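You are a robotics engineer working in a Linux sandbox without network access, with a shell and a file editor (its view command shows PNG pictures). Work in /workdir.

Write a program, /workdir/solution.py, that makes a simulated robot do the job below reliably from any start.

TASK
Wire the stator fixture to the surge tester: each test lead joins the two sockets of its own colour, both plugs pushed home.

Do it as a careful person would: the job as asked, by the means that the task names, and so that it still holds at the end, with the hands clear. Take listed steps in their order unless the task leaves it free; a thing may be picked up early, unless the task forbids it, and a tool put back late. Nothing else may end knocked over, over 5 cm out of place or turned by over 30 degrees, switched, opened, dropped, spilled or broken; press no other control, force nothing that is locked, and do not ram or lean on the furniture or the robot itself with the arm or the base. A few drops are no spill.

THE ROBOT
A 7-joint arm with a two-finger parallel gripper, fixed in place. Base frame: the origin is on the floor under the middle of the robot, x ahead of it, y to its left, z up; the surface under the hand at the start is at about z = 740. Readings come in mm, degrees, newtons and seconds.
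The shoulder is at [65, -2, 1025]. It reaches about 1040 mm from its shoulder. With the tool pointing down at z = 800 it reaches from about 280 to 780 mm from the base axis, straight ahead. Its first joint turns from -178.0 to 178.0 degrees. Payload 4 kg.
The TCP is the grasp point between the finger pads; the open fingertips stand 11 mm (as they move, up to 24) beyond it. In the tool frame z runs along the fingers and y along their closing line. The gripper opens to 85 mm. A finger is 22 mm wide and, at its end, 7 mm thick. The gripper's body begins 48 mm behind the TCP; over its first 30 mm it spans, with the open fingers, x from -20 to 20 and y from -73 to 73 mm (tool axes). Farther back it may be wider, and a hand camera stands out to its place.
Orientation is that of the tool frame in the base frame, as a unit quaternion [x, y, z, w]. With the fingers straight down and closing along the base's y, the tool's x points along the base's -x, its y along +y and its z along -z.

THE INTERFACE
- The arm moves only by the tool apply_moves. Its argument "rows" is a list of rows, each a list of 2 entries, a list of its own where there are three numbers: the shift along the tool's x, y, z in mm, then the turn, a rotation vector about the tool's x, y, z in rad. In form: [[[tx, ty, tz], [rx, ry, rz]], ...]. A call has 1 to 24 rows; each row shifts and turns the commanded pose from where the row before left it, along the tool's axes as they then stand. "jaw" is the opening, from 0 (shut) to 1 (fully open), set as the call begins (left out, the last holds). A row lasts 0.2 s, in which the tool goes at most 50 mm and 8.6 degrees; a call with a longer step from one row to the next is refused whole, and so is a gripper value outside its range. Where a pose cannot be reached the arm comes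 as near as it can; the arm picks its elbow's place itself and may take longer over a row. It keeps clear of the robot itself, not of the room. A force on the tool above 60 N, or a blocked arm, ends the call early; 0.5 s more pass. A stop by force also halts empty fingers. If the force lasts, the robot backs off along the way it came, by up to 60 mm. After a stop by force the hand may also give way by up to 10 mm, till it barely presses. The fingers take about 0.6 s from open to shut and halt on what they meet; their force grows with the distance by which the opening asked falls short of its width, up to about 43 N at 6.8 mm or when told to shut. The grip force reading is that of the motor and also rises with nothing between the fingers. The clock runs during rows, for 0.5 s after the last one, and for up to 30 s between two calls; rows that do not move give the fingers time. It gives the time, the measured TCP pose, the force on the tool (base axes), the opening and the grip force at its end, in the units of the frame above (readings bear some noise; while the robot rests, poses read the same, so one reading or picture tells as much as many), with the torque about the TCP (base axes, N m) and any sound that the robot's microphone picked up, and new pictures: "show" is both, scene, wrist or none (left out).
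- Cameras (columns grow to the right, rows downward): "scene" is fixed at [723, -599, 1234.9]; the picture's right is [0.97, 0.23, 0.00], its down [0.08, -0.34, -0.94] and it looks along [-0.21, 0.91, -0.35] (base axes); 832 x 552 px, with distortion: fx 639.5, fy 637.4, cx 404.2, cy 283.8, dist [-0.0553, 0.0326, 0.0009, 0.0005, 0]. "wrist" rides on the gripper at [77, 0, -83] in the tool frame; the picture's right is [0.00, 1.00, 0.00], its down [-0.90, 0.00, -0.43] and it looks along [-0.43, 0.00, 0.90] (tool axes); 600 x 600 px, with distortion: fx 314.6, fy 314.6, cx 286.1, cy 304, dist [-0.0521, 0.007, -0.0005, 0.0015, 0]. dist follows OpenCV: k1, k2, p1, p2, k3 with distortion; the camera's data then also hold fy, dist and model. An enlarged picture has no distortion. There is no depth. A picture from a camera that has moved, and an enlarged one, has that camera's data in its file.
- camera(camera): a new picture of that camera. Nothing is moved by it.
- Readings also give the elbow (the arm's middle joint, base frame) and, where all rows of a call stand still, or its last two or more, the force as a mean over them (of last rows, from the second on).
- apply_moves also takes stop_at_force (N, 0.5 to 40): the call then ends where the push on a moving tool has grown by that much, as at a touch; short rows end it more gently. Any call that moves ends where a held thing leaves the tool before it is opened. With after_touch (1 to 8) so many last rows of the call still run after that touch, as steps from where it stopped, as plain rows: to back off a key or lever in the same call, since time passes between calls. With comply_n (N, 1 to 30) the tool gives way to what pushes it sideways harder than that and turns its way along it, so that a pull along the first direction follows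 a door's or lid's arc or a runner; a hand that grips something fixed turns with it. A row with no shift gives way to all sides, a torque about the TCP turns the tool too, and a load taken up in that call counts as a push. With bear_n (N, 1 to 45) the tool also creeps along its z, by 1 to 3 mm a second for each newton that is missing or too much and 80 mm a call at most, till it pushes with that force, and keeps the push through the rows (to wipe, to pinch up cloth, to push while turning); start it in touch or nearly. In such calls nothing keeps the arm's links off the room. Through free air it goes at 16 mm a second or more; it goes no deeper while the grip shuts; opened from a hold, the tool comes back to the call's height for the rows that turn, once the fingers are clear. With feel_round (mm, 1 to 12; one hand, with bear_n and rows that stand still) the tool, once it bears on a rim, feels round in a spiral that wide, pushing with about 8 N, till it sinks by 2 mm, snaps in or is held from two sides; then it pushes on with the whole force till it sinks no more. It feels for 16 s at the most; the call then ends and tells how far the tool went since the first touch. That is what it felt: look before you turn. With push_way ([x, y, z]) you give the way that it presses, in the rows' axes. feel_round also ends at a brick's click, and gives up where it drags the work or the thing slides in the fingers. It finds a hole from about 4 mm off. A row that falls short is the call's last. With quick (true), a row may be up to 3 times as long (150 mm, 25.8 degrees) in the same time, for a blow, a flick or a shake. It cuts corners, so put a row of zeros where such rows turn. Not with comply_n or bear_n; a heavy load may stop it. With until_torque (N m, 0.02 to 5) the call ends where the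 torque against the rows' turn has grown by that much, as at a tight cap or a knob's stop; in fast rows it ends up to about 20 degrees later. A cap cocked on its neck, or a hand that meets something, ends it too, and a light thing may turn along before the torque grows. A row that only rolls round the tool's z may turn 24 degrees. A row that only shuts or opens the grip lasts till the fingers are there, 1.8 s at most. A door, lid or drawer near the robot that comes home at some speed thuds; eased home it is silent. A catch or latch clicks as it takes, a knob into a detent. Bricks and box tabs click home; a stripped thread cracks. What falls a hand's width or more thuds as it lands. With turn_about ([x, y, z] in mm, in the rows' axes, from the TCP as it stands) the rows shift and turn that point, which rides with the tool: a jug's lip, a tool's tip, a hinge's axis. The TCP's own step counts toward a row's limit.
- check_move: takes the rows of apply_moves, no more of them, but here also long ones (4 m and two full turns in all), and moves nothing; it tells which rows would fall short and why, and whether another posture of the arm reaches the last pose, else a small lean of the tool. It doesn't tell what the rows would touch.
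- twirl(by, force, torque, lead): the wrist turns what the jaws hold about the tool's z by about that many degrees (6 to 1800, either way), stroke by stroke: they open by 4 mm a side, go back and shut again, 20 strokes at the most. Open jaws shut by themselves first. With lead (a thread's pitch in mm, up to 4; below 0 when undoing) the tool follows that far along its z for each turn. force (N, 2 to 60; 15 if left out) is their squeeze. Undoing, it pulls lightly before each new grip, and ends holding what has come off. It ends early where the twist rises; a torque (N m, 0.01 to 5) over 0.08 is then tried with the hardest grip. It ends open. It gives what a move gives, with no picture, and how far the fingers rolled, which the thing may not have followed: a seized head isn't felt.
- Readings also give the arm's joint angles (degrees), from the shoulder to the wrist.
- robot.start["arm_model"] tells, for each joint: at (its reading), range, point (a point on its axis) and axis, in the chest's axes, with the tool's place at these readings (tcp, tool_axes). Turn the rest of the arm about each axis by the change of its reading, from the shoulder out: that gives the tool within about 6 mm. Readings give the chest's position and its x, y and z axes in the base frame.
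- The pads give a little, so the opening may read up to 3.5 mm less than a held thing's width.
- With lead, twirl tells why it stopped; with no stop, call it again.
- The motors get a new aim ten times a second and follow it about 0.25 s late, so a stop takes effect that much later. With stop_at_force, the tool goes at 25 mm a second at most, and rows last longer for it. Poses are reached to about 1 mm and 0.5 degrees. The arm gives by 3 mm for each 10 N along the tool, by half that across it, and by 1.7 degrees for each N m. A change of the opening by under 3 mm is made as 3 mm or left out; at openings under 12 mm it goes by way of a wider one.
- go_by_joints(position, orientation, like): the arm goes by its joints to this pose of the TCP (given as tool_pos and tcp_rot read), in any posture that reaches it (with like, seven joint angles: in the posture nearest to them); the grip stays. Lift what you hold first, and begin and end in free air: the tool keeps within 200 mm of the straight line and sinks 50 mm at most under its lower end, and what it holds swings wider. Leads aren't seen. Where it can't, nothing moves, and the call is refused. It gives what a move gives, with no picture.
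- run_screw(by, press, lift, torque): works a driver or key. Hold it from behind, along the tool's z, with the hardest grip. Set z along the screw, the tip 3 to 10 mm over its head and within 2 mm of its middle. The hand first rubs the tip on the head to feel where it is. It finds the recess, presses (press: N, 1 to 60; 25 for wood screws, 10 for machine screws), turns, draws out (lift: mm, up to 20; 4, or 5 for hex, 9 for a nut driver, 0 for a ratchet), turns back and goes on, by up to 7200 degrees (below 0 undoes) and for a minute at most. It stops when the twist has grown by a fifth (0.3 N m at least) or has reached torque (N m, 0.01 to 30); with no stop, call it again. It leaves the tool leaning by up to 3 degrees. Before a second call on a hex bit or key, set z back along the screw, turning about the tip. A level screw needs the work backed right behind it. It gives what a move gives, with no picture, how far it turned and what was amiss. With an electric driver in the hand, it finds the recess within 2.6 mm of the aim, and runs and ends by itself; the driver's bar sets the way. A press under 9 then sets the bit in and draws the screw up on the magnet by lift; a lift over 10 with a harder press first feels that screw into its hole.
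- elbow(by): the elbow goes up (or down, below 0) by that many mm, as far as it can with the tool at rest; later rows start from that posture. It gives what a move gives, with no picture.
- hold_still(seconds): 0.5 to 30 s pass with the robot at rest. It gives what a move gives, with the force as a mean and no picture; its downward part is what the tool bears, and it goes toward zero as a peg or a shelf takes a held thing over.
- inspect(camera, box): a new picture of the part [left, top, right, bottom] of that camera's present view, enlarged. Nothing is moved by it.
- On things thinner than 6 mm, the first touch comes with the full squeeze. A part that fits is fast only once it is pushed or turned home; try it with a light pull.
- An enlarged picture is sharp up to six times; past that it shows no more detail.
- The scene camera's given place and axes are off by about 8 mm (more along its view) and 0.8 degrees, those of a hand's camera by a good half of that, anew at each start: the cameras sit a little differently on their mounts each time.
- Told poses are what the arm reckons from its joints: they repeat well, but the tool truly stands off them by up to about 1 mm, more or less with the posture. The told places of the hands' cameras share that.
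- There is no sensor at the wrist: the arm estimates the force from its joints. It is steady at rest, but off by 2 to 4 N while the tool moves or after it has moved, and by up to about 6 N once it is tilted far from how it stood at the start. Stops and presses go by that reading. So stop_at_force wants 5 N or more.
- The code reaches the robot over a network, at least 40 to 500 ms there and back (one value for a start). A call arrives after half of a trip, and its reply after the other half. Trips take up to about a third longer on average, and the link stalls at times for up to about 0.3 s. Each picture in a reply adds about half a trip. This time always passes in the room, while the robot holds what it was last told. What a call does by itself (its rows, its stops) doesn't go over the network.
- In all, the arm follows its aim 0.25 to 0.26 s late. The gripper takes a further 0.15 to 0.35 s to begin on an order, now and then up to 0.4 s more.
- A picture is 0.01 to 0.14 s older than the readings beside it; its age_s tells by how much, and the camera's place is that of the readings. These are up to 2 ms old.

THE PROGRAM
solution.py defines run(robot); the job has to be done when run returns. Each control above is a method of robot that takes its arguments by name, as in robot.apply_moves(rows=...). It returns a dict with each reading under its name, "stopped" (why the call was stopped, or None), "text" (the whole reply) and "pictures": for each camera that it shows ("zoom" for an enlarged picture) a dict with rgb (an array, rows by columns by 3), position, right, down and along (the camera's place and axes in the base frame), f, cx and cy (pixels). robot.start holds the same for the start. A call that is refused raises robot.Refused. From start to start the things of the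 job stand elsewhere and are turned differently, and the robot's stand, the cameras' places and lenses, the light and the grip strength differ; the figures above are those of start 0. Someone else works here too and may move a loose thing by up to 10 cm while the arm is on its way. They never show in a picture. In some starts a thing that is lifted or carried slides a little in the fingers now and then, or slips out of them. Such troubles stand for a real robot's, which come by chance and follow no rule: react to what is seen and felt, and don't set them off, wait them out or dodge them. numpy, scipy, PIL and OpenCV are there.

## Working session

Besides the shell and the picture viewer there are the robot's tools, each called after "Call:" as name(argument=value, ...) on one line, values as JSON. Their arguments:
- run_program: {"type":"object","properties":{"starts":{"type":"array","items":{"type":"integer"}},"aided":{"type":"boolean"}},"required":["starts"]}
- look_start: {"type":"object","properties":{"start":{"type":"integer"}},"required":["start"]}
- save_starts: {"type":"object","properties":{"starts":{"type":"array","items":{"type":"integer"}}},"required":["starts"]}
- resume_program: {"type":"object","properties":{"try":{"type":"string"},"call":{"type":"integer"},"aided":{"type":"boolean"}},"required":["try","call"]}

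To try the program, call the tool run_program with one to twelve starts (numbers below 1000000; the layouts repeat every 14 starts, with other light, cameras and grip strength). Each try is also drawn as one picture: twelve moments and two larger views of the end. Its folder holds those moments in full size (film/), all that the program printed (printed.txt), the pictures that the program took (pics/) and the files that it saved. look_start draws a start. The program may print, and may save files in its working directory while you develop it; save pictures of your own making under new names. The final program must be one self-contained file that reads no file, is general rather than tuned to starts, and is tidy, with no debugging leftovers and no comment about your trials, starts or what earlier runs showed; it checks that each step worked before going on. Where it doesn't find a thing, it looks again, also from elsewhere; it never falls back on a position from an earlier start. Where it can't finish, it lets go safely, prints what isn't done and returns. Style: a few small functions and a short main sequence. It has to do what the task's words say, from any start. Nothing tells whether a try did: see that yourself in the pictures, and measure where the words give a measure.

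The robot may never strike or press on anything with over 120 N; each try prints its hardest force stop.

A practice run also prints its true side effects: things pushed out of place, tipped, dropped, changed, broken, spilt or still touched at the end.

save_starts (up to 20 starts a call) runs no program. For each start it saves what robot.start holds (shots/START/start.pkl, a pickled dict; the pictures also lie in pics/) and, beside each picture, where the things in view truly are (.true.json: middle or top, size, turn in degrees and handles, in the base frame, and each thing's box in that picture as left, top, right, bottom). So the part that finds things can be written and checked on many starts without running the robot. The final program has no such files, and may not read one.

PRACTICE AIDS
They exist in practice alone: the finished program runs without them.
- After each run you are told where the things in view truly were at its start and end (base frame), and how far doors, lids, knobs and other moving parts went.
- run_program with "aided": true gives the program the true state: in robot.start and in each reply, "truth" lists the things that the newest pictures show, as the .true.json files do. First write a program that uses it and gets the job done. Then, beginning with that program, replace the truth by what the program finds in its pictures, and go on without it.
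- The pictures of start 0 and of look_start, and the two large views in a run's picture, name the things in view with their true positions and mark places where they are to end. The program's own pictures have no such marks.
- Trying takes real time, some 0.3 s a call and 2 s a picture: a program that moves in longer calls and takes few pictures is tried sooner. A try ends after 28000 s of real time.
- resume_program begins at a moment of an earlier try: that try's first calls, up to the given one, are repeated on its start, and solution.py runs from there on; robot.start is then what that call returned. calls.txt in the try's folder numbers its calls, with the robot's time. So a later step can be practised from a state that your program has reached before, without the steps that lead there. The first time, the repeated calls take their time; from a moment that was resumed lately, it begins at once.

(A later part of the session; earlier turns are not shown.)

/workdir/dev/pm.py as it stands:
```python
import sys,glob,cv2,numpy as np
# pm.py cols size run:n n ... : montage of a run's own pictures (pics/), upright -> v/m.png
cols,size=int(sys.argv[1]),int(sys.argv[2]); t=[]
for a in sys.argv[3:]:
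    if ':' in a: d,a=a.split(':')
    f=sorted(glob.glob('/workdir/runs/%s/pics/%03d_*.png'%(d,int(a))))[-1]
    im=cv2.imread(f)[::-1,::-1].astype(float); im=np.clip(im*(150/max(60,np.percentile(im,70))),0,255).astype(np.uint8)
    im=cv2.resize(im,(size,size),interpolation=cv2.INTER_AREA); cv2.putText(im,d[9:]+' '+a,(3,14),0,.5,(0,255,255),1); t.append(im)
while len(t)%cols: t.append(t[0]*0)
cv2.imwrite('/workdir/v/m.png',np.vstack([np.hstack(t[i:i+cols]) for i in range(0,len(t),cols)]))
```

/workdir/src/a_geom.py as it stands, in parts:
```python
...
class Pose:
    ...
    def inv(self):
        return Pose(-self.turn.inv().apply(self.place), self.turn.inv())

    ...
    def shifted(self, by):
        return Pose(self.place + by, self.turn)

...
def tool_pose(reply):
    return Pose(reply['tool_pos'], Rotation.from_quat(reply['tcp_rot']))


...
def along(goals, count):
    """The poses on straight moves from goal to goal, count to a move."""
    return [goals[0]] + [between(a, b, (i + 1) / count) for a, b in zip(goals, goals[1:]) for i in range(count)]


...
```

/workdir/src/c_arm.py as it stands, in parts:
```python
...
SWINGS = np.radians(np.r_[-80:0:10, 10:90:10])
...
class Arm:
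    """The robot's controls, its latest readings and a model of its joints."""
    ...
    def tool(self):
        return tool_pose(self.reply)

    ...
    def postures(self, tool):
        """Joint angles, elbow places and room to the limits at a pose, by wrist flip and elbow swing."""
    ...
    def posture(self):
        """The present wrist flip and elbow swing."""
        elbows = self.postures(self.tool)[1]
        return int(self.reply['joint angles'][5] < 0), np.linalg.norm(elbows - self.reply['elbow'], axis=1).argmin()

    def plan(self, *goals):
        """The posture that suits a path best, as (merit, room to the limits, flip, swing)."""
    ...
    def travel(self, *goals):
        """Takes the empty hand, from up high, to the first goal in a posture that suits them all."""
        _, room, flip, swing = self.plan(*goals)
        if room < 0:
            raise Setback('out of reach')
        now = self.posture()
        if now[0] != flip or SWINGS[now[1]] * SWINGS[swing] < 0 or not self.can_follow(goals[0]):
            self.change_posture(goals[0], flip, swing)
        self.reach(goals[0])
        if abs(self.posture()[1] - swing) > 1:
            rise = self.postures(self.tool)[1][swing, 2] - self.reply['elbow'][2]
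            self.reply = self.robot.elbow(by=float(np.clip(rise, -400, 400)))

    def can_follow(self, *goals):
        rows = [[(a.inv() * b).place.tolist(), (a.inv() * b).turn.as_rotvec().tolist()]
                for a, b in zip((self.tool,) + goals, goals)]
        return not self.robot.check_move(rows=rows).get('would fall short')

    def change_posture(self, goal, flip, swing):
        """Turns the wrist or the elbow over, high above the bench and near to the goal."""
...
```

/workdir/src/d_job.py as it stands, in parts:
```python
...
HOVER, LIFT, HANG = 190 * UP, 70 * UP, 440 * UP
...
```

```bash
cd /workdir && ls runs/036_start140008/pics | grep png | tr '\n' ' '; echo; ls runs/036_start140009/pics | grep png | tr '\n' ' '; echo; sed -n '186,224p' runs/036_start140003/calls.txt | tr '\n' ';'; echo; sed -n '344,372p' runs/036_start140008/calls.txt | tr '\n' ';'; python dev/pm.py 4 420 036_start140003:219 230 238 249 257 263 271 273
```

```text
000_scene.png 000_wrist.png 003_wrist.png 007_wrist.png 010_wrist.png 014_wrist.png 018_wrist.png 021_wrist.png 025_wrist.png 029_zoom.png 037_wrist.png 039_zoom.png 075_wrist.png 080_zoom.png 089_wrist.png 091_zoom.png 127_wrist.png 131_zoom.png 138_wrist.png 140_zoom.png 173_wrist.png 180_zoom.png 188_wrist.png 190_zoom.png 223_wrist.png 228_zoom.png 236_wrist.png 239_zoom.png 273_wrist.png 276_wrist.png 279_wrist.png 283_wrist.png 304_wrist.png 306_zoom.png 339_wrist.png 344_zoom.png 351_wrist.png 353_zoom.png 386_wrist.png 390_zoom.png 404_wrist.png 405_zoom.png 408_wrist.png 409_zoom.png 412_wrist.png 416_zoom.png 423_wrist.png 425_zoom.png 457_wrist.png 461_zoom.png 466_wrist.png 469_zoom.png 499_wrist.png 504_zoom.png 512_wrist.png 514_zoom.png 547_wrist.png 551_zoom.png 559_wrist.png 561_zoom.png 594_wrist.png 595_zoom.png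 598_wrist.png 599_zoom.png 
000_scene.png 000_wrist.png 005_wrist.png 010_wrist.png 013_wrist.png 017_wrist.png 023_wrist.png 026_wrist.png 031_zoom.png 043_wrist.png 045_zoom.png 082_wrist.png 087_zoom.png 093_wrist.png 095_zoom.png 127_wrist.png 131_zoom.png 138_wrist.png 140_zoom.png 175_wrist.png 180_zoom.png 187_wrist.png 189_zoom.png 226_wrist.png 230_zoom.png 239_wrist.png 241_zoom.png 276_wrist.png 279_wrist.png 282_wrist.png 286_wrist.png 292_wrist.png 311_wrist.png 313_zoom.png 352_wrist.png 353_zoom.png 358_wrist.png 370_wrist.png 371_zoom.png 374_wrist.png 375_zoom.png 379_wrist.png 383_wrist.png 386_wrist.png 390_wrist.png 411_wrist.png 413_zoom.png 449_wrist.png 452_wrist.png 455_wrist.png 459_wrist.png 477_wrist.png 479_zoom.png 509_wrist.png 513_zoom.png 520_wrist.png 522_zoom.png 552_wrist.png 557_zoom.png 562_wrist.png 564_zoom.png 595_wrist.png 599_zoom.png 608_wrist.png 610_zoom.png 642_wrist.png 646_zoom.png 652_wrist.png 654_zoom.png 687_wrist.png 692_zoom.png 700_wrist.png 702_zoom.png 734_wrist.png 735_zoom.png 738_wrist.png 739_zoom.png 
186 257.9 s apply_moves;187 260.6 s elbow;188 260.7 s camera;189 261.9 s check_move;190 265.3 s apply_moves;191 266.2 s elbow;192 267.1 s apply_moves;193 267.9 s apply_moves;194 268.7 s apply_moves;195 270.5 s apply_moves;196 270.6 s check_move;197 273.4 s apply_moves;198 273.5 s camera;199 274.2 s inspect;200 274.5 s check_move;201 276.9 s apply_moves;202 277.0 s camera;203 277.8 s inspect;204 278.1 s check_move;205 280.1 s apply_moves;206 280.2 s camera;207 281.2 s check_move;208 285.3 s apply_moves;209 286.2 s elbow;210 287.0 s apply_moves;211 287.8 s apply_moves;212 288.6 s apply_moves;213 290.7 s apply_moves;214 290.8 s check_move;215 293.0 s apply_moves;216 293.1 s camera;217 293.7 s inspect;218 294.1 s check_move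;219 296.6 s apply_moves;220 296.7 s camera;221 297.5 s inspect;222 297.8 s check_move;223 300.4 s apply_moves;224 300.5 s camera;
344 491.7 s check_move;345 492.9 s apply_moves;346 492.9 s camera;347 493.7 s check_move;348 494.7 s apply_moves;349 496.2 s apply_moves;350 496.2 s inspect;351 497.7 s apply_moves;352 498.5 s apply_moves;353 499.3 s apply_moves;354 500.1 s apply_moves;355 501.6 s apply_moves;356 502.8 s apply_moves;357 507.6 s apply_moves;358 508.4 s apply_moves;359 509.7 s apply_moves;360 515.1 s apply_moves;361 515.2 s check_move;362 518.5 s apply_moves;363 518.6 s camera;364 519.0 s inspect;365 519.3 s check_move;366 521.6 s apply_moves;367 521.7 s camera;368 522.4 s inspect;369 522.7 s check_move;370 524.2 s apply_moves;371 524.3 s camera;372 525.1 s check_move;
```

View /workdir/v/m.png

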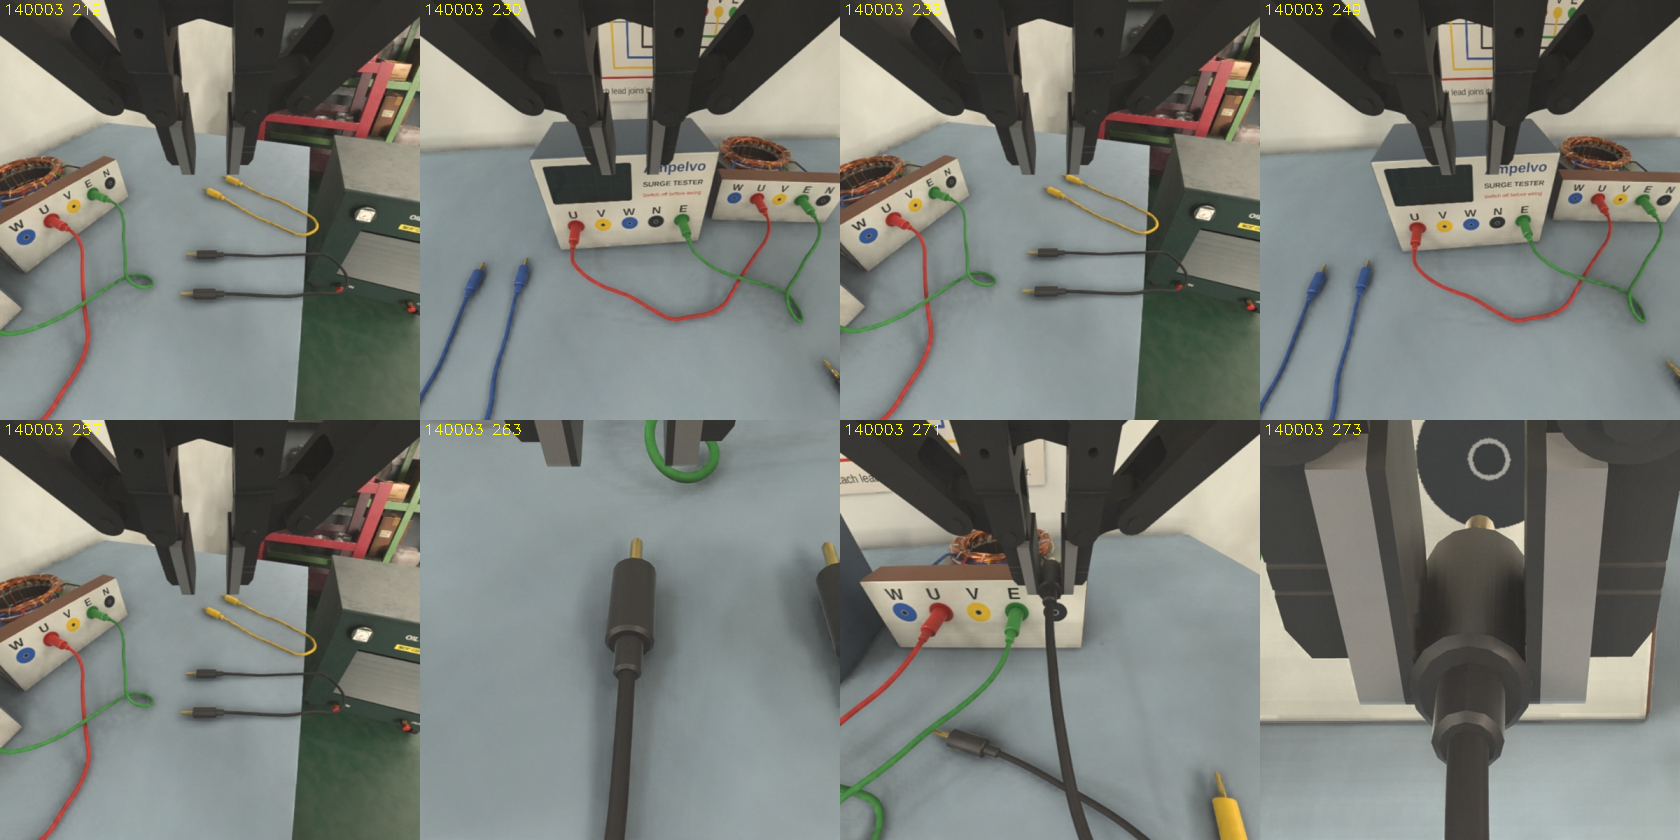

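```bash
cd /workdir && python dev/pm.py 4 420 036_start140008:386 390 404 412 036_start140009:282 292 311 313 352 353 358 370 371 379 390 411
```

```text
(no output)
```

View /workdir/v/m.png

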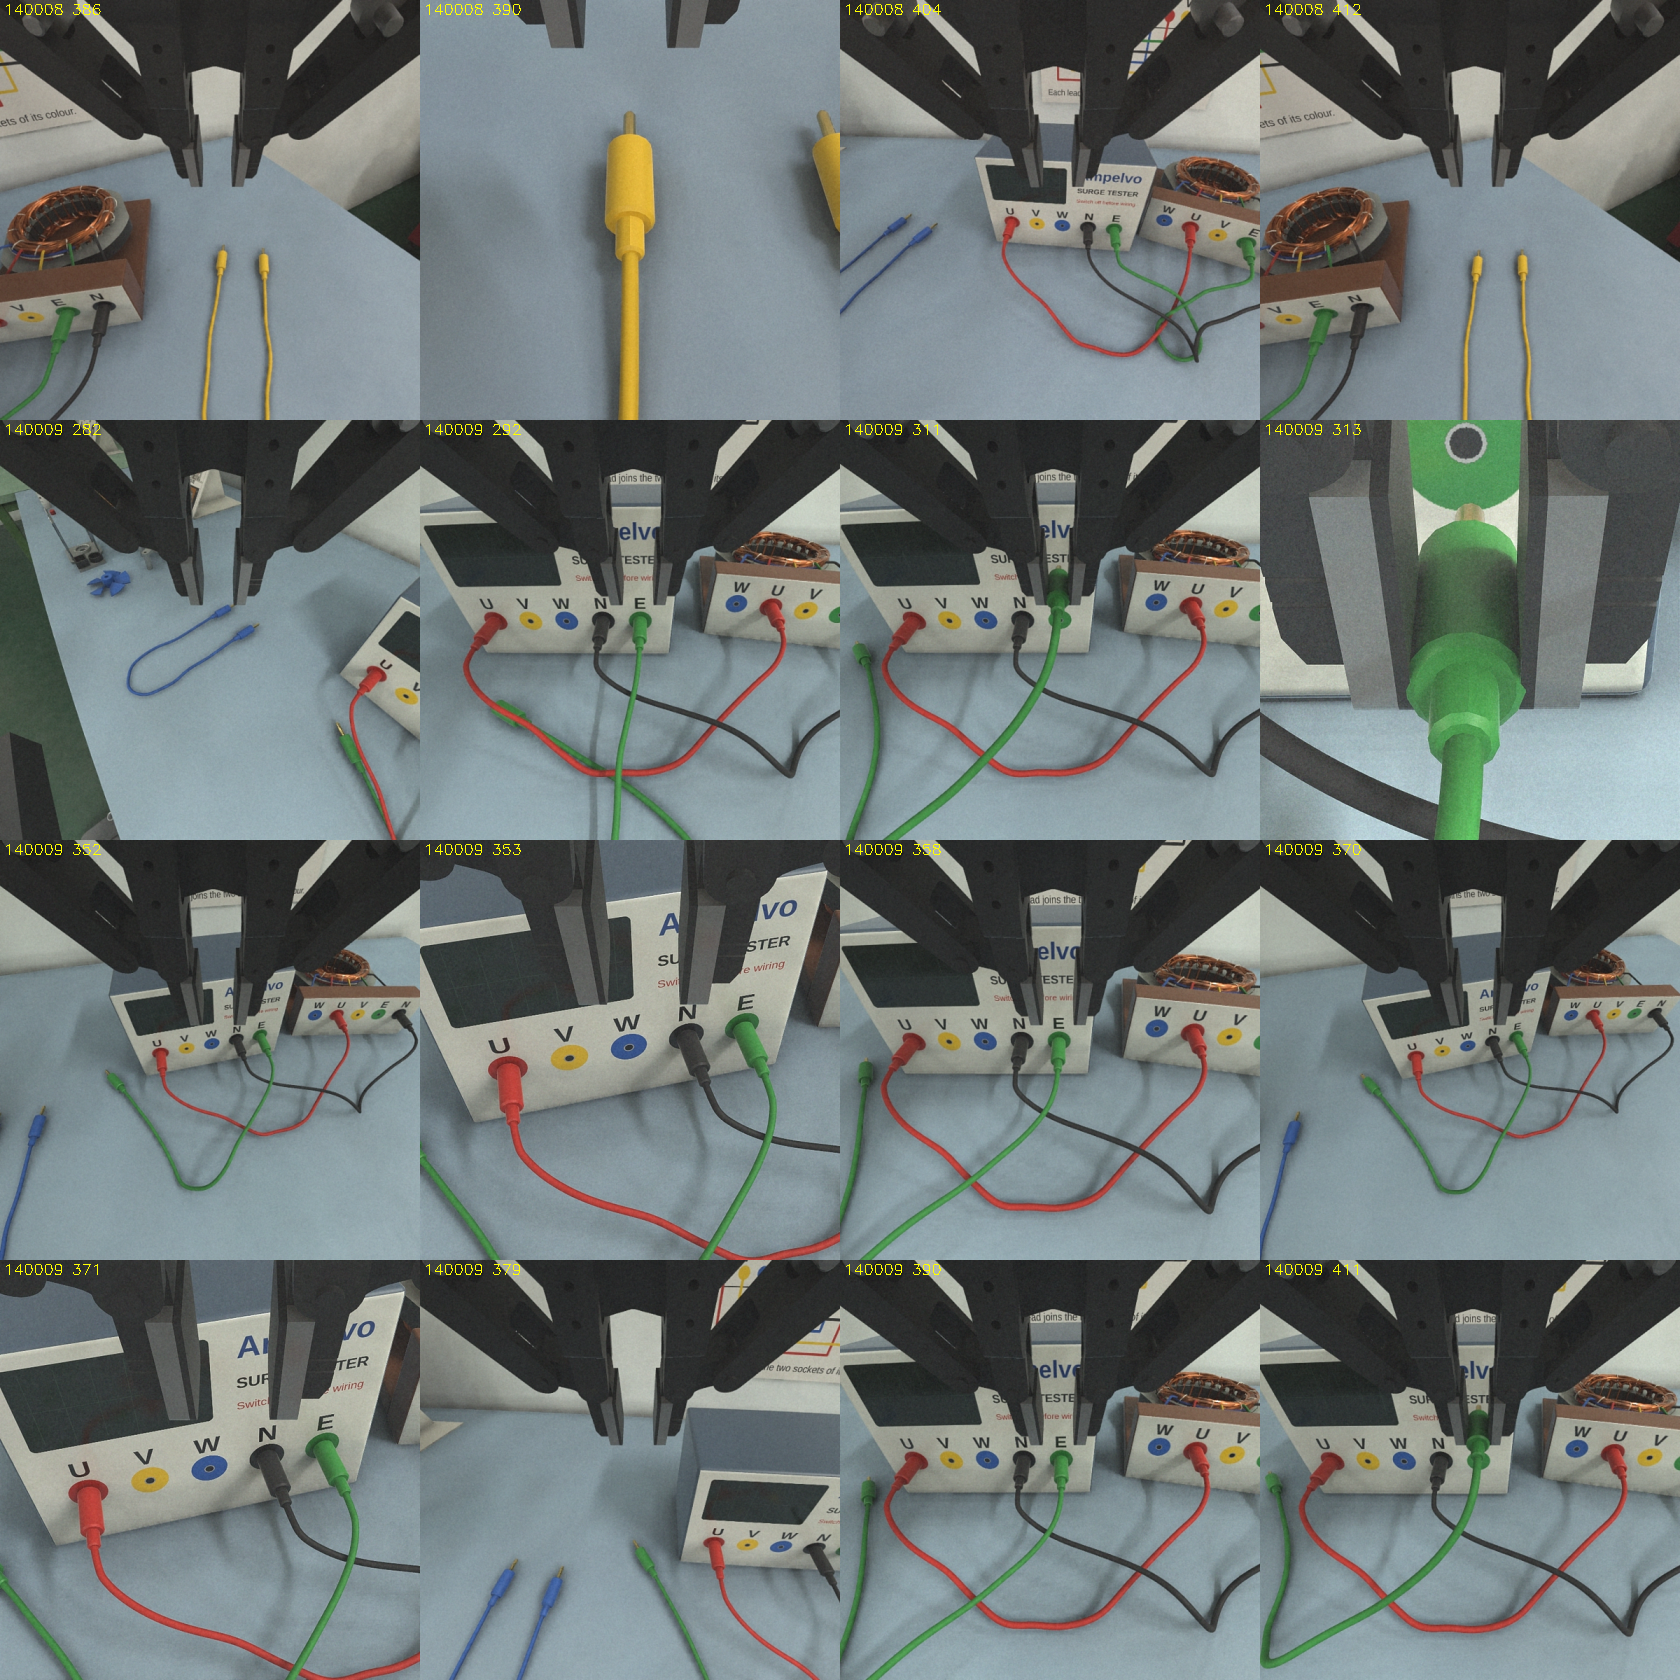

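```bash
cd /workdir && cp solution.py dev/solution_036_final.py && cat > solution.py <<'EOF'
def run(robot):
    print(robot.start['text'][:1200])
EOF
```

```text
(no output)
```

Call:
resume_program(try="036_start140003", call=192)

```text
start 140003: the program ran to its end; ended at 267 s after 0 calls; force stops 0; side effects: none; picture: runs/037_start140003/film.png
truly, at the start (base frame, mm): blue test lead middle [256.0, 378.0, 743.0]; blue test plug middle [310.0, 483.0, 746.0], turned -42.0 degrees; blue test plug middle [355.0, 442.0, 746.0], turned -42.0 degrees; green test lead middle [302.0, 260.0, 743.0]; green test plug middle [362.0, 362.0, 746.0], turned -45.0 degrees; green test plug middle [404.0, 319.0, 746.0], turned -45.0 degrees; red test lead middle [364.0, 190.0, 743.0]; red test plug middle [438.0, 282.0, 746.0], turned -53.0 degrees; red test plug middle [474.0, 234.0, 746.0], turned -53.0 degrees; black test lead middle [459.0, -22.0, 742.0]; black test plug middle [482.0, 94.0, 746.0], turned -26.0 degrees; black test plug middle [536.0, 68.0, 746.0], turned -26.0 degrees; yellow test lead middle [575.0, -80.0, 743.0]; yellow test plug middle [667.0, -5.0, 746.0], turned -65.0 degrees; yellow test plug middle [692.0, -59.0, 746.0], turned -65.0 degrees
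truly, at the end (base frame, mm): blue test lead middle [256.0, 378.0, 743.0]; blue test plug middle [310.0, 483.0, 746.0], turned -42.0 degrees; blue test plug middle [355.0, 442.0, 746.0], turned -42.0 degrees; green test lead middle [554.0, 189.0, 769.0]; green test plug middle [690.0, 188.0, 788.0], turned -53.0 degrees; green test plug middle [530.0, 310.0, 788.0], turned -44.0 degrees; red test lead middle [480.0, 268.0, 766.0]; red test plug middle [428.0, 412.0, 788.0], turned -44.0 degrees; red test plug middle [647.0, 246.0, 788.0], turned -53.0 degrees; black test lead middle [459.0, -22.0, 742.0]; black test plug middle [482.0, 94.0, 746.0], turned -26.0 degrees; black test plug middle [536.0, 68.0, 746.0], turned -26.0 degrees; yellow test lead middle [575.0, -80.0, 743.0]; yellow test plug middle [667.0, -5.0, 746.0], turned -65.0 degrees; yellow test plug middle [692.0, -59.0, 746.0], turned -65.0 degrees; stator fixture middle [766.0, 290.0, 781.0], turned -53.0 degrees
time_s: 267.1
tool_pos: [526.4, 59.5, 945.4]
tcp_rot: [-0.513, 0.831, 0.116, 0.181]
contact_force: [0.7, -1.4, -0.9]
ft_torque: [0.09, 0.05, 0.03]
finger_gap: 17.6
grip_force: 0.1
joint angles: [-32.1, 97.2, -141.4, 102.9, 87.7, 116.9, 175.3]
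elbow: [405.0, -236.1, 976.0]
out of reach, approached as far as the arm can: row 1 (row 1: joint 6, 7 at its end (1 is at the shoulder); short by 34.0 mm and 1.0 degrees)
joints allow a turn about the tool's z of: [360.0, 0.0]
chest position: [-0.0, 0.2, 1024.8]
chest axes: [[1.0, 0.0, 0.0], [0.0, 1.0, 0.0], [0.0, 0.0, 1.0]]
```

Call:
resume_program(try="036_start140008", call=357)

```text
start 140008: the program ran to its end; ended at 508 s after 0 calls; force stops 0; side effects: none; picture: runs/038_start140008/film.png
truly, at the start (base frame, mm): blue test lead middle [213.0, 641.0, 743.0]; blue test plug middle [298.0, 722.0, 746.0], turned -62.0 degrees; blue test plug middle [327.0, 669.0, 746.0], turned -62.0 degrees; green test lead middle [269.0, 400.0, 743.0]; green test plug middle [339.0, 496.0, 746.0], turned -51.0 degrees; green test plug middle [377.0, 449.0, 746.0], turned -51.0 degrees; red test lead middle [360.0, 364.0, 743.0]; red test plug middle [448.0, 443.0, 746.0], turned -63.0 degrees; red test plug middle [475.0, 389.0, 746.0], turned -63.0 degrees; black test lead middle [524.0, 126.0, 743.0]; black test plug middle [528.0, 244.0, 746.0], turned -17.0 degrees; black test plug middle [586.0, 227.0, 746.0], turned -17.0 degrees; yellow test lead middle [685.0, 154.0, 743.0]; yellow test plug middle [793.0, 202.0, 746.0], turned -80.0 degrees; yellow test plug middle [803.0, 143.0, 746.0], turned -80.0 degrees; surge tester middle [529.0, 553.0, 815.0], turned -45.0 degrees
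truly, at the end (base frame, mm): blue test lead middle [212.0, 642.0, 743.0]; blue test plug middle [298.0, 722.0, 746.0], turned -62.0 degrees; blue test plug middle [327.0, 669.0, 747.0], turned -65.0 degrees; green test lead middle [528.0, 344.0, 770.0]; green test plug middle [529.0, 451.0, 788.0], turned -45.0 degrees; green test plug middle [647.0, 322.0, 788.0], turned -64.0 degrees; red test lead middle [458.0, 404.0, 763.0]; red test plug middle [428.0, 553.0, 788.0], turned -44.0 degrees; red test plug middle [614.0, 386.0, 788.0], turned -64.0 degrees; black test lead middle [523.0, 337.0, 774.0]; black test plug middle [663.0, 290.0, 788.0], turned -64.0 degrees; black test plug middle [504.0, 477.0, 788.0], turned -45.0 degrees; yellow test lead middle [681.0, 153.0, 743.0]; yellow test plug middle [784.0, 205.0, 747.0], turned -80.0 degrees; yellow test plug middle [803.0, 143.0, 747.0], turned -81.0 degrees; stator fixture middle [740.0, 408.0, 781.0], turned -64.0 degrees
time_s: 507.6
tool_pos: [750.5, 177.6, 837.7]
tcp_rot: [-0.079, 0.974, 0.018, 0.211]
contact_force: [0.0, 0.4, -1.5]
ft_torque: [0.08, 0.07, 0.04]
finger_gap: 0.0
grip_force: 23.5
joint angles: [3.5, 53.0, -24.1, 72.7, -143.2, -36.7, -31.2]
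elbow: [393.9, 14.0, 1280.1]
joints allow a turn about the tool's z of: [160.0, -220.0]
chest position: [0.0, -0.2, 1024.8]
chest axes: [[1.0, 0.0, 0.0], [0.0, 1.0, 0.0], [0.0, 0.0, 1.0]]
heard: thud
stopped in row 3: the held thing left the tool; the commanded pose is now the measured one
```

```bash
cd /workdir && cp dev/solution_036_final.py solution.py && cmp solution.py runs/036_start140003/solution.py && echo restored
```

```text
restored
```

```bash
cd /workdir && cat > solution.py <<'EOF'
def run(robot):
    s = robot.start
    print({k: s.get(k) for k in ('tool_pos', 'tcp_rot', 'joint angles', 'elbow')})
    print(s['text'][-300:])
EOF
```

```text
(no output)
```

Call:
resume_program(try="036_start140003", call=187)

```text
start 140003: the program ran to its end; ended at 261 s after 0 calls; force stops 0; side effects: none; picture: runs/039_start140003/film.png
truly, at the start (base frame, mm): blue test lead middle [256.0, 378.0, 743.0]; blue test plug middle [310.0, 483.0, 746.0], turned -42.0 degrees; blue test plug middle [355.0, 442.0, 746.0], turned -42.0 degrees; green test lead middle [302.0, 260.0, 743.0]; green test plug middle [362.0, 362.0, 746.0], turned -45.0 degrees; green test plug middle [404.0, 319.0, 746.0], turned -45.0 degrees; red test lead middle [364.0, 190.0, 743.0]; red test plug middle [438.0, 282.0, 746.0], turned -53.0 degrees; red test plug middle [474.0, 234.0, 746.0], turned -53.0 degrees; black test lead middle [459.0, -22.0, 742.0]; black test plug middle [482.0, 94.0, 746.0], turned -26.0 degrees; black test plug middle [536.0, 68.0, 746.0], turned -26.0 degrees; yellow test lead middle [575.0, -80.0, 743.0]; yellow test plug middle [667.0, -5.0, 746.0], turned -65.0 degrees; yellow test plug middle [692.0, -59.0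, 746.0], turned -65.0 degrees
truly, at the end (base frame, mm): blue test lead middle [256.0, 378.0, 743.0]; blue test plug middle [310.0, 483.0, 746.0], turned -42.0 degrees; blue test plug middle [355.0, 442.0, 746.0], turned -42.0 degrees; green test lead middle [554.0, 189.0, 769.0]; green test plug middle [690.0, 188.0, 788.0], turned -53.0 degrees; green test plug middle [530.0, 310.0, 788.0], turned -44.0 degrees; red test lead middle [480.0, 268.0, 766.0]; red test plug middle [428.0, 412.0, 788.0], turned -44.0 degrees; red test plug middle [647.0, 246.0, 788.0], turned -53.0 degrees; black test lead middle [459.0, -22.0, 742.0]; black test plug middle [482.0, 94.0, 746.0], turned -26.0 degrees; black test plug middle [536.0, 68.0, 746.0], turned -26.0 degrees; yellow test lead middle [575.0, -80.0, 743.0]; yellow test plug middle [667.0, -5.0, 746.0], turned -65.0 degrees; yellow test plug middle [692.0, -59.0, 746.0], turned -65.0 degrees; surge tester middle [529.0, 412.0, 815.0], turned -45.0 degrees
{'tool_pos': [444.4, 93.9, 956.5], 'tcp_rot': [0.22, 0.951, -0.048, 0.213], 'joint angles': [-28.0, 46.6, -96.1, 119.8, 71.8, 85.2, 61.6], 'elbow': [320.0, -153.1, 1318.0]}
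048, 0.213]
contact_force: [0.3, -1.0, -1.4]
ft_torque: [-0.01, -0.12, 0.07]
finger_gap: 17.6
grip_force: 0.1
joint angles: [-28.0, 46.6, -96.1, 119.8, 71.8, 85.2, 61.6]
elbow: [320.0, -153.1, 1318.0]
chest position: [-0.0, 0.2, 1024.8]
chest axes: [[1.0, 0.0, 0.0], [0.0, 1.0, 0.0], [0.0, 0.0, 1.0]]
```

Call:
resume_program(try="036_start140003", call=190)

```text
start 140003: the program ran to its end; ended at 265 s after 0 calls; force stops 0; side effects: none; picture: runs/040_start140003/film.png
truly, at the start (base frame, mm): blue test lead middle [256.0, 378.0, 743.0]; blue test plug middle [310.0, 483.0, 746.0], turned -42.0 degrees; blue test plug middle [355.0, 442.0, 746.0], turned -42.0 degrees; green test lead middle [302.0, 260.0, 743.0]; green test plug middle [362.0, 362.0, 746.0], turned -45.0 degrees; green test plug middle [404.0, 319.0, 746.0], turned -45.0 degrees; red test lead middle [364.0, 190.0, 743.0]; red test plug middle [438.0, 282.0, 746.0], turned -53.0 degrees; red test plug middle [474.0, 234.0, 746.0], turned -53.0 degrees; black test lead middle [459.0, -22.0, 742.0]; black test plug middle [482.0, 94.0, 746.0], turned -26.0 degrees; black test plug middle [536.0, 68.0, 746.0], turned -26.0 degrees; yellow test lead middle [575.0, -80.0, 743.0]; yellow test plug middle [667.0, -5.0, 746.0], turned -65.0 degrees; yellow test plug middle [692.0, -59.0, 746.0], turned -65.0 degrees
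truly, at the end (base frame, mm): blue test lead middle [256.0, 378.0, 743.0]; blue test plug middle [310.0, 483.0, 746.0], turned -42.0 degrees; blue test plug middle [355.0, 442.0, 746.0], turned -42.0 degrees; green test lead middle [554.0, 189.0, 769.0]; green test plug middle [690.0, 188.0, 788.0], turned -53.0 degrees; green test plug middle [530.0, 310.0, 788.0], turned -44.0 degrees; red test lead middle [480.0, 268.0, 766.0]; red test plug middle [428.0, 412.0, 788.0], turned -44.0 degrees; red test plug middle [647.0, 246.0, 788.0], turned -53.0 degrees; black test lead middle [459.0, -22.0, 742.0]; black test plug middle [482.0, 94.0, 746.0], turned -26.0 degrees; black test plug middle [536.0, 68.0, 746.0], turned -26.0 degrees; yellow test lead middle [575.0, -80.0, 743.0]; yellow test plug middle [667.0, -5.0, 746.0], turned -65.0 degrees; yellow test plug middle [692.0, -59.0, 746.0], turned -65.0 degrees; stator fixture middle [766.0, 290.0, 781.0], turned -53.0 degrees
{'tool_pos': [528.1, 59.7, 956.8], 'tcp_rot': [-0.515, 0.83, 0.115, 0.184], 'joint angles': [-31.6, 96.1, -142.4, 102.0, 87.4, 117.4, 175.5], 'elbow': [408.0, -234.1, 984.0]}
.04, -0.09, -0.14]
finger_gap: 17.6
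grip_force: 0.1
joint angles: [-31.6, 96.1, -142.4, 102.0, 87.4, 117.4, 175.5]
elbow: [408.0, -234.1, 984.0]
joints allow a turn about the tool's z of: [360.0, 0.0]
chest position: [-0.0, 0.2, 1024.8]
chest axes: [[1.0, 0.0, 0.0], [0.0, 1.0, 0.0], [0.0, 0.0, 1.0]]
```

Call:
resume_program(try="036_start140003", call=191)

```text
start 140003: the program ran to its end; ended at 266 s after 0 calls; force stops 0; side effects: none; picture: runs/041_start140003/film.png
truly, at the start (base frame, mm): blue test lead middle [256.0, 378.0, 743.0]; blue test plug middle [310.0, 483.0, 746.0], turned -42.0 degrees; blue test plug middle [355.0, 442.0, 746.0], turned -42.0 degrees; green test lead middle [302.0, 260.0, 743.0]; green test plug middle [362.0, 362.0, 746.0], turned -45.0 degrees; green test plug middle [404.0, 319.0, 746.0], turned -45.0 degrees; red test lead middle [364.0, 190.0, 743.0]; red test plug middle [438.0, 282.0, 746.0], turned -53.0 degrees; red test plug middle [474.0, 234.0, 746.0], turned -53.0 degrees; black test lead middle [459.0, -22.0, 742.0]; black test plug middle [482.0, 94.0, 746.0], turned -26.0 degrees; black test plug middle [536.0, 68.0, 746.0], turned -26.0 degrees; yellow test lead middle [575.0, -80.0, 743.0]; yellow test plug middle [667.0, -5.0, 746.0], turned -65.0 degrees; yellow test plug middle [692.0, -59.0, 746.0], turned -65.0 degrees
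truly, at the end (base frame, mm): blue test lead middle [256.0, 378.0, 743.0]; blue test plug middle [310.0, 483.0, 746.0], turned -42.0 degrees; blue test plug middle [355.0, 442.0, 746.0], turned -42.0 degrees; green test lead middle [554.0, 189.0, 769.0]; green test plug middle [690.0, 188.0, 788.0], turned -53.0 degrees; green test plug middle [530.0, 310.0, 788.0], turned -44.0 degrees; red test lead middle [480.0, 268.0, 766.0]; red test plug middle [428.0, 412.0, 788.0], turned -44.0 degrees; red test plug middle [647.0, 246.0, 788.0], turned -53.0 degrees; black test lead middle [459.0, -22.0, 742.0]; black test plug middle [482.0, 94.0, 746.0], turned -26.0 degrees; black test plug middle [536.0, 68.0, 746.0], turned -26.0 degrees; yellow test lead middle [575.0, -80.0, 743.0]; yellow test plug middle [667.0, -5.0, 746.0], turned -65.0 degrees; yellow test plug middle [692.0, -59.0, 746.0], turned -65.0 degrees; stator fixture middle [766.0, 290.0, 781.0], turned -53.0 degrees
{'tool_pos': [528.1, 60.1, 957.2], 'tcp_rot': [-0.514, 0.83, 0.113, 0.184], 'joint angles': [-31.6, 95.9, -142.2, 102.1, 87.4, 117.4, 175.2], 'elbow': [408.0, -234.1, 985.0]}
 [0.03, -0.1, -0.13]
finger_gap: 17.6
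grip_force: 0.1
joint angles: [-31.6, 95.9, -142.2, 102.1, 87.4, 117.4, 175.2]
elbow: [408.0, -234.1, 985.0]
out of reach, approached as far as the arm can: row 1
chest position: [-0.0, 0.2, 1024.8]
chest axes: [[1.0, 0.0, 0.0], [0.0, 1.0, 0.0], [0.0, 0.0, 1.0]]
```

```bash
cd /workdir && cp dev/solution_036_final.py solution.py && cmp solution.py runs/036_start140003/solution.py && echo restored; cat dev/load.py; cat dev/resume.py; cat dev/hooks.py
```

```text
restored
import pickle,sys,glob
for f in sorted(glob.glob('/workdir/src/*.py')): exec(open(f).read())
S=[0,1,2,3,4,5,6,8,9,10,11,12]
MOUNT={s:Pose(*v) for s,v in pickle.load(open('/workdir/dev/mounts.pkl','rb')).items()}
def scans(s):
    out=[]
    for f in sorted(glob.glob(f'/workdir/runs/010_start{s}/scan*.pkl')):
        p=pickle.load(open(f,'rb')); T=tool_pose(p)
        if out and np.linalg.norm(out[-1].tool.place-T.place)<3: continue
        v=View(p,T*MOUNT[s].inv()*T.inv()); v.tool=T
        try: v.truth=pickle.load(open(f[:-3]+'truth','rb'))
        except Exception:
            import json; v.truth=eval(open(f[:-3]+'truth').read())
        out.append(v)
    return out
def draw(v,bodies,box=None,k=3,img=None):
    I=(np.exp(v.level)-8).clip(0,255)[...,::-1].astype(np.uint8) if img is None else cv2.cvtColor((img*255).clip(0,255).astype(np.uint8),cv2.COLOR_GRAY2BGR)
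    I=cv2.resize(I,None,fx=k,fy=k,interpolation=cv2.INTER_CUBIC); U=[]
    for P,b in bodies:
        pt,_=outline(v,P,b,32); u=v.project(P.apply(pt))*k+(k-1)/2; U.append(u)
        for q in u: cv2.circle(I,tuple(np.round(q).astype(int).tolist()),0 if k>1 else 1,(255,0,255),-1)
    if box is None: return I
    c=np.concatenate(U).mean(0).round().astype(int); return cv2.getRectSubPix(I,box,(float(c[0]),float(c[1])))
def PQ(t): return Pose(t[0],Rotation.from_quat(t[1]))
def rec(f):
    d=pickle.load(open(f,'rb')); T=PQ(d['tool']); M=PQ(d['mount'])
    v=View(d['picture'],T*M*T.inv(),d['bench']); v.tool=T; v.truth=d['truth']; v.done=d['done']
    v.finger_row=v.project(T.apply(np.array([11.,0,22])))[1]
    v.panels=d['panels'] and {k:PQ(p) for k,p in d['panels'].items()}
    return v
import sys,pickle,glob,re
# resume.py run_name call [python statement] -> /tmp/extra.py, state taken from the last picture before that call
d,call=sys.argv[1],int(sys.argv[2]); s=int(d.split('start')[1])
names=[m[2] for l in open(f'/workdir/runs/{d}/log.txt') if (m:=re.search(r' c(\d+) PIC (p\d+_\w+)',l)) and int(m[1])<=call and 'scene' not in m[2]]
p=pickle.load(open(f'/workdir/runs/{d}/{names[-1]}.pkl','rb')); st=pickle.load(open(f'/workdir/shots/{s%14}/start.pkl','rb'))
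L=lambda t:'Pose(%s, Rotation.from_quat(%s))'%(t[0].tolist(),t[1].tolist())
open('/tmp/extra.py','w').write(f'''
def _run0(robot):
    robot.start = dict(robot.start); robot.start.setdefault('arm_model', {st['arm_model']!r}); robot.start.setdefault('chest position', {list(st['chest position'])!r})
    arm = Arm(robot); arm.mount = {L(p['mount'])}
    arm.reply = robot.hold_still(seconds=0.5); arm.look()
    bench = Bench({{{', '.join('%r: %s'%(k,L(v)) for k,v in p['panels'].items())}}}); bench.done = {p['done']!r} or set()
    {sys.argv[3] if len(sys.argv)>3 else 'wire(arm, bench)'}
''')
print(names[-1],len(p['done']))


# ================================================================ development hooks
import pickle as _pk, time as _tm, traceback as _tb
_LOG = open('log.txt', 'w'); _N = [0]; _ARM = [None]; _BENCH = [None]
def _f(x):
    if isinstance(x, Pose):
        e = x.turn.as_euler('xyz', degrees=True)
        return '<%.1f %.1f %.1f|%.1f %.1f %.1f>' % (*x.place, *e) + (str(x.info) if hasattr(x, 'info') else '')
    if isinstance(x, np.ndarray): return str(np.round(x, 2).tolist())
    if isinstance(x, (float, np.floating)): return '%.2f' % x
    if isinstance(x, tuple) and len(x) == 5 and isinstance(x[0], str): return 'T' if x[0] == 'red' else 'F' if x[0] == 'blue' else str(x)
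    if isinstance(x, list) and len(x) > 5 and isinstance(x[0], Pose): return '[route]'
    if isinstance(x, (list, tuple)): return '[' + ' '.join(map(_f, x)) + ']'
    if isinstance(x, dict): return '{' + ' '.join(_f(k) + ':' + _f(v) for k, v in x.items()) + '}'
    if isinstance(x, (Arm, Bench, View)): return ''
    return str(x)
def note(*a):
    t = _ARM[0].reply.get('time_s', 0) if _ARM[0] else 0
    print('%6.1f c%d' % (t, _Spy.calls), *map(_f, a), file=_LOG, flush=True)
class _Spy:
    calls = 0; truth = None
    def __init__(s, r): s.r = r; s.start = r.start; s.Refused = r.Refused
    def __getattr__(s, n):
        def call(**k):
            _Spy.calls += 1
            try: out = getattr(s.r, n)(**k)
            except s.Refused as e: note('  REFUSED', n, str(e)[:150]); raise
            _Spy.truth = out.get('truth') or _Spy.truth
            if out.get('stopped'): note('  STOP', n, out['stopped'], out.get('contact_force'), out.get('tool_pos'))
            if out.get('heard'): note('  HEARD', out['heard'])
            if n == 'check_move' and out.get('would fall short'): note('  check', str(out['would fall short'])[:160])
            if n in ('go_by_joints', 'elbow'): note('  ' + n, k.get('like') and np.round(k['like']), k.get('by'), out['joint angles'])
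            return out
        return call
def _trace(name, owner=None, args=True):
    fn = getattr(owner, name) if owner else globals()[name]
    def w(*a, **k):
        try: out = fn(*a, **k)
        except Setback as e: note(name, 'SETBACK', e, _ARM[0].tool, _ARM[0].reply['joint angles'], _ARM[0].reply['finger_gap']); raise
        note(name, *(a if args else []), '->', out, 'J', np.round(_ARM[0].reply['joint angles']).astype(int) if name in ('pick', 'line_up', 'travel') else '')
        return out
    setattr(owner, name, w) if owner else globals().__setitem__(name, w)
_view0, _init0, _binit0, _fit0, _run0 = Arm.view, Arm.__init__, Bench.__init__, fit, run
def _init(s, r): _ARM[0] = s; _init0(s, r)
def _binit(s, p): _BENCH[0] = s; _binit0(s, p)
def _view(s, picture, tool, bench=None):
    v = _view0(s, picture, tool, bench); _N[0] += 1; v.n = _N[0]
    import sys as _s; who = _s._getframe(2).f_code.co_name
    v.name = 'p%03d_%s' % (v.n, who); note('PIC', v.name)
    b = _BENCH[0]
    _pk.dump(dict(picture=picture, tool=(tool.place, tool.turn.as_quat()), mount=(s.mount.place, s.mount.turn.as_quat()), bench=bench,
                  truth=_Spy.truth, panels=b and {k: (p.place, p.turn.as_quat()) for k, p in b.panels.items()}, done=b and set(b.done)), open(v.name + '.pkl', 'wb'))
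    v.canvas = np.ascontiguousarray(picture['rgb'][..., ::-1]).copy(); cv2.imwrite(v.name + '.jpg', v.canvas)
    return v
def fit(view, parts, guess, spread, reaches=(4, 2, 1, 0.6)):
    placed, shares = _fit0(view, parts, guess, spread, reaches)
    if hasattr(view, 'canvas') and 'hover' not in view.name and 'survey' not in view.name:
        note('  fit', guess.inv() * placed, shares)
        for body, _ in parts:
            for u in view.project(placed.apply(outline(view, placed, body, 32)[0])):
                cv2.circle(view.canvas, (int(round(u[0])), int(round(u[1]))), 1, (255, 0, 255), -1)
        cv2.imwrite(view.name + '.jpg', view.canvas)
    return placed, shares
Arm.view, Arm.__init__, Bench.__init__ = _view, _init, _binit
for _n in TRACE: _trace(_n)
_trace('travel', Arm, False)
import sys as _sys
_heard0, _read0, _stand0, _outs = Arm.heard, read_panel, stand_out, {}
def _heard(s, sound):
    f = _sys._getframe(1); l = f.f_locals
    if f.f_code.co_name == 'slide' and l.get('push') is not _outs.get('last'):
        _outs['last'] = l['push']; note('push', l['socket'].inv() * s.tool * l['held'], l['push'], s.reply.get('heard'), s.reply['finger_gap'])
    return _heard0(s, sound)
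Arm.heard = _heard
def stand_out(view, colour, socket): _outs[colour] = _stand0(view, colour, socket); return _outs[colour]
def _read(arm, bench, panel):
    was = [key[1] for key in bench.done if key[0] == panel]; out = _read0(arm, bench, panel)
    note('seats', panel, {c: _outs[c] for c in panel}, was); return out
read_panel = _read
def SNAP(arm):
    _N[0] += 1; n = 'p%03d_scene' % _N[0]; note('PIC', n, arm.tool, arm.force)
    cv2.imwrite(n + '.jpg', np.ascontiguousarray(arm.robot.camera(camera='scene')['pictures']['scene']['rgb'][..., ::-1]))
def run(robot):
    t = _tm.time()
    try: _run0(_Spy(robot))
    except Exception: note(_tb.format_exc()); print(_tb.format_exc()[-600:])
    b = _BENCH[0]
    print('END done', b and len(b.done), 'sim', _ARM[0].reply.get('time_s'), 'real', round(_tm.time() - t))
```

```bash
cd /workdir && cat > /tmp/t.py <<'EOF'
exec(open('/workdir/dev/load.py').read())
class R: Refused=Exception
r=R(); r.start=pickle.load(open('/workdir/shots/3/start.pkl','rb'))
arm=Arm(r)
np.set_printoptions(suppress=True,precision=0,linewidth=150)
print(arm.limits.T)
arm.reply={'tool_pos': [444.4, 93.9, 956.5], 'tcp_rot': [0.22, 0.951, -0.048, 0.213], 'joint angles': [-28.0, 46.6, -96.1, 119.8, 71.8, 85.2, 61.6], 'elbow': [320.0, -153.1, 1318.0]}
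goal=tool_pose({'tool_pos': [528.1, 59.7, 956.8], 'tcp_rot': [-0.515, 0.83, 0.115, 0.184]})
print(arm.posture(), arm.plan(goal), arm.plan(goal, goal.shifted(-HOVER)), arm.plan(arm.tool, goal))
J,E,room=arm.postures(goal)
for f in (0,1):
    for s in range(16): print(f,round(np.degrees(SWINGS[s])),J[f,s],room[f,s].round())
EOF
python /tmp/t.py
```

```text
[[-175. -126. -175.    2. -175. -117. -175.]
 [ 175.  126.  175.  145.  175.  117.  175.]]
(0, np.int64(2)) (np.float64(32.650934149601134), np.float64(28.61487767657752), np.int64(0), np.int64(3)) (np.float64(32.30186829920227), np.float64(24.620962203227094), np.int64(0), np.int64(4)) (np.float64(21.3135855163913), np.float64(21.3135855163913), np.int64(1), np.int64(2))
0 -80 [ -54.   64. -102.  103.   56.   70. -168.] 7.0
0 -70 [ -56.   57.  -95.  103.   49.   63. -162.] 13.0
0 -60 [ -56.   50.  -87.  103.   41.   57. -155.] 20.0
0 -50 [ -55.   44.  -79.  103.   31.   52. -146.] 29.0
0 -40 [ -52.   38.  -70.  103.   20.   48. -136.] 39.0
0 -30 [ -47.   32.  -58.  103.    7.   46. -124.] 42.0
0 -20 [ -38.   27.  -43.  103.   -7.   46. -112.] 42.0
0 -10 [ -25.   23.  -23.  103.  -19.   48. -100.] 42.0
0 10 [  9.  23.  23. 103. -41.  57. -81.] 42.0
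0 20 [ 22.  27.  43. 103. -49.  63. -74.] 42.0
0 30 [ 31.  32.  58. 103. -56.  70. -68.] 42.0
0 40 [ 36.  38.  70. 103. -62.  77. -63.] 40.0
0 50 [ 39.  44.  79. 103. -68.  85. -59.] 32.0
0 60 [ 40.  50.  87. 103. -72.  94. -56.] 23.0
0 70 [ 39.  57.  95. 103. -77. 102. -54.] 15.0
0 80 [ 38.  64. 102. 103. -81. 111. -52.] 6.0
1 -80 [ -54.   64. -102.  103. -124.  -70.   12.] 42.0
1 -70 [ -56.   57.  -95.  103. -131.  -63.   18.] 42.0
1 -60 [ -56.   50.  -87.  103. -139.  -57.   25.] 36.0
1 -50 [ -55.   44.  -79.  103. -149.  -52.   34.] 26.0
1 -40 [ -52.   38.  -70.  103. -160.  -48.   44.] 15.0
1 -30 [ -47.   32.  -58.  103. -173.  -46.   56.] 2.0
1 -20 [-38.  27. -43. 103. 173. -46.  68.] 2.0
1 -10 [-25.  23. -23. 103. 161. -48.  80.] 14.0
1 10 [  9.  23.  23. 103. 139. -57.  99.] 36.0
1 20 [ 22.  27.  43. 103. 131. -63. 106.] 42.0
1 30 [ 31.  32.  58. 103. 124. -70. 112.] 42.0
1 40 [ 36.  38.  70. 103. 118. -77. 117.] 40.0
1 50 [ 39.  44.  79. 103. 112. -85. 121.] 32.0
1 60 [ 40.  50.  87. 103. 108. -94. 124.] 23.0
1 70 [  39.   57.   95.  103.  103. -102.  126.] 15.0
1 80 [  38.   64.  102.  103.   99. -111.  128.] 6.0
```

```bash
cd /workdir && grep -c "no way to the posture" runs/03[0-5]*/log.txt 2>/dev/null | grep -v ':0' ; grep -n "can_follow" src/*.py; python - <<'EOF'
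p='/workdir/src/c_arm.py'
s=open(p).read()
old1='''        now = self.posture()
        if now[0] != flip or SWINGS[now[1]] * SWINGS[swing] < 0 or not self.can_follow(goals[0]):
            self.change_posture(goals[0], flip, swing)
'''
new1='''        if not self.can_follow(goals[0], flip, swing):
            self.change_posture(goals[0], flip, swing)
'''
old2='''    def can_follow(self, *goals):
        rows = [[(a.inv() * b).place.tolist(), (a.inv() * b).turn.as_rotvec().tolist()]
                for a, b in zip((self.tool,) + goals, goals)]
        return not self.robot.check_move(rows=rows).get('would fall short')
'''
new2='''    def can_follow(self, goal, flip, swing):
        """Whether a straight move leads to this posture at the goal, with no joint having to pass its end."""
        now, change = self.posture(), self.tool.inv() * goal
        joints = [self.postures(tool)[0][flip, swing] for tool in along((self.tool, goal), 10)]
        jump = np.abs(np.diff([self.reply['joint angles']] + joints, axis=0)).max()
        if now[0] != flip or SWINGS[now[1]] * SWINGS[swing] < 0 or jump > 180:
            return False
        row = [change.place.tolist(), change.turn.as_rotvec().tolist()]
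        return not self.robot.check_move(rows=[row]).get('would fall short')
'''
assert old1 in s and old2 in s
open(p,'w').write(s.replace(old1,new1).replace(old2,new2))
EOF
cat >> /tmp/t.py <<'EOF'
r.check_move=lambda rows:{}
print('can_follow', arm.can_follow(goal,0,4), arm.can_follow(arm.tool.shifted([50,50,0]),0,4))
EOF
python /tmp/t.py | tail -1
python - <<EOF
import itertools
L=[l.split() for l in open('runs/036_start140010/calls.txt')]
ab={'check_move':'k','apply_moves':'m','camera':'C','inspect':'Z','elbow':'e','go_by_joints':'J'}
out=[]
for k,g in itertools.groupby(L,key=lambda l:l[3]):
    g=list(g)
    if k=='check_move': continue
    out.append(ab.get(k,k)+(str(len(g)) if k=='apply_moves' else '@'+g[0][0]))
print(' '.join(out))
EOF
ls runs/036_start140010/pics | grep png | sed 's/_wrist.png/C/;s/_zoom.png/Z/' | tr '\n' ' '
```

```text
src/c_arm.py:138:        if now[0] != flip or SWINGS[now[1]] * SWINGS[swing] < 0 or not self.can_follow(goals[0]):
src/c_arm.py:145:    def can_follow(self, *goals):
can_follow False True
m1 C@3 m1 C@6 m1 C@9 m1 e@12 C@13 m1 e@16 C@17 m1 C@20 m1 C@23 m2 Z@27 m6 C@34 m1 Z@36 m29 m1 C@68 m2 Z@72 m4 C@77 m1 Z@79 m29 m1 C@111 m2 Z@115 m7 C@123 m1 Z@125 m29 m1 C@157 m2 Z@161 m3 m1 C@167 Z@168 m1 C@171 Z@172 m1 C@175 m2 Z@179 m3 m1 C@185 Z@186 m1 C@189 Z@190 m1 C@193 m1 C@196 m1 C@199 m1 J@201 m2 C@204 m17 C@222 m1 Z@224 m29 m1 e@256 C@257 m2 Z@261 m7 C@269 m1 Z@271 m31 m1 C@305 m2 Z@309 m4 C@314 m1 Z@316 m26 m1 C@345 m1 C@348 m1 C@351 m1 C@354 m2 C@358 m15 C@374 m1 Z@376 m26 m1 C@405 m1 e@408 m1 Z@410 m5 C@416 m1 Z@418 m29 m1 C@450 m2 Z@454 m7 C@462 m1 Z@464 m28 m1 C@495 m2 Z@499 m6 C@506 m1 Z@508 m29 m1 C@540 m2 Z@544 m4 C@549 m1 Z@551 m30 m1 e@584 C@585 m2 Z@589 m4 C@594 m1 Z@596 m28 m1 C@627 Z@628 m1 C@631 Z@632
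000_scene.png 000C 003C 007C 010C 015C 020C 024C 028C 032Z 041C 043Z 081C 086Z 092C 094Z 131C 135Z 145C 147Z 182C 187Z 194C 195Z 198C 199Z 202C 207Z 214C 215Z 218C 219Z 222C 225C 229C 235C 256C 258Z 293C 297Z 306C 308Z 343C 347Z 353C 355Z 386C 389C 392C 395C 399C 417C 419Z 449C 454Z 461C 463Z 496C 500Z 509C 511Z 543C 547Z 555C 557Z 589C 594Z 599C 601Z 636C 640Z 646C 648Z 679C 680Z 683C 684Z 
```

```bash
cd /workdir && python dev/pm.py 4 420 036_start140010:182 187 202 207 256 293 386 417
```

```text
(no output)
```

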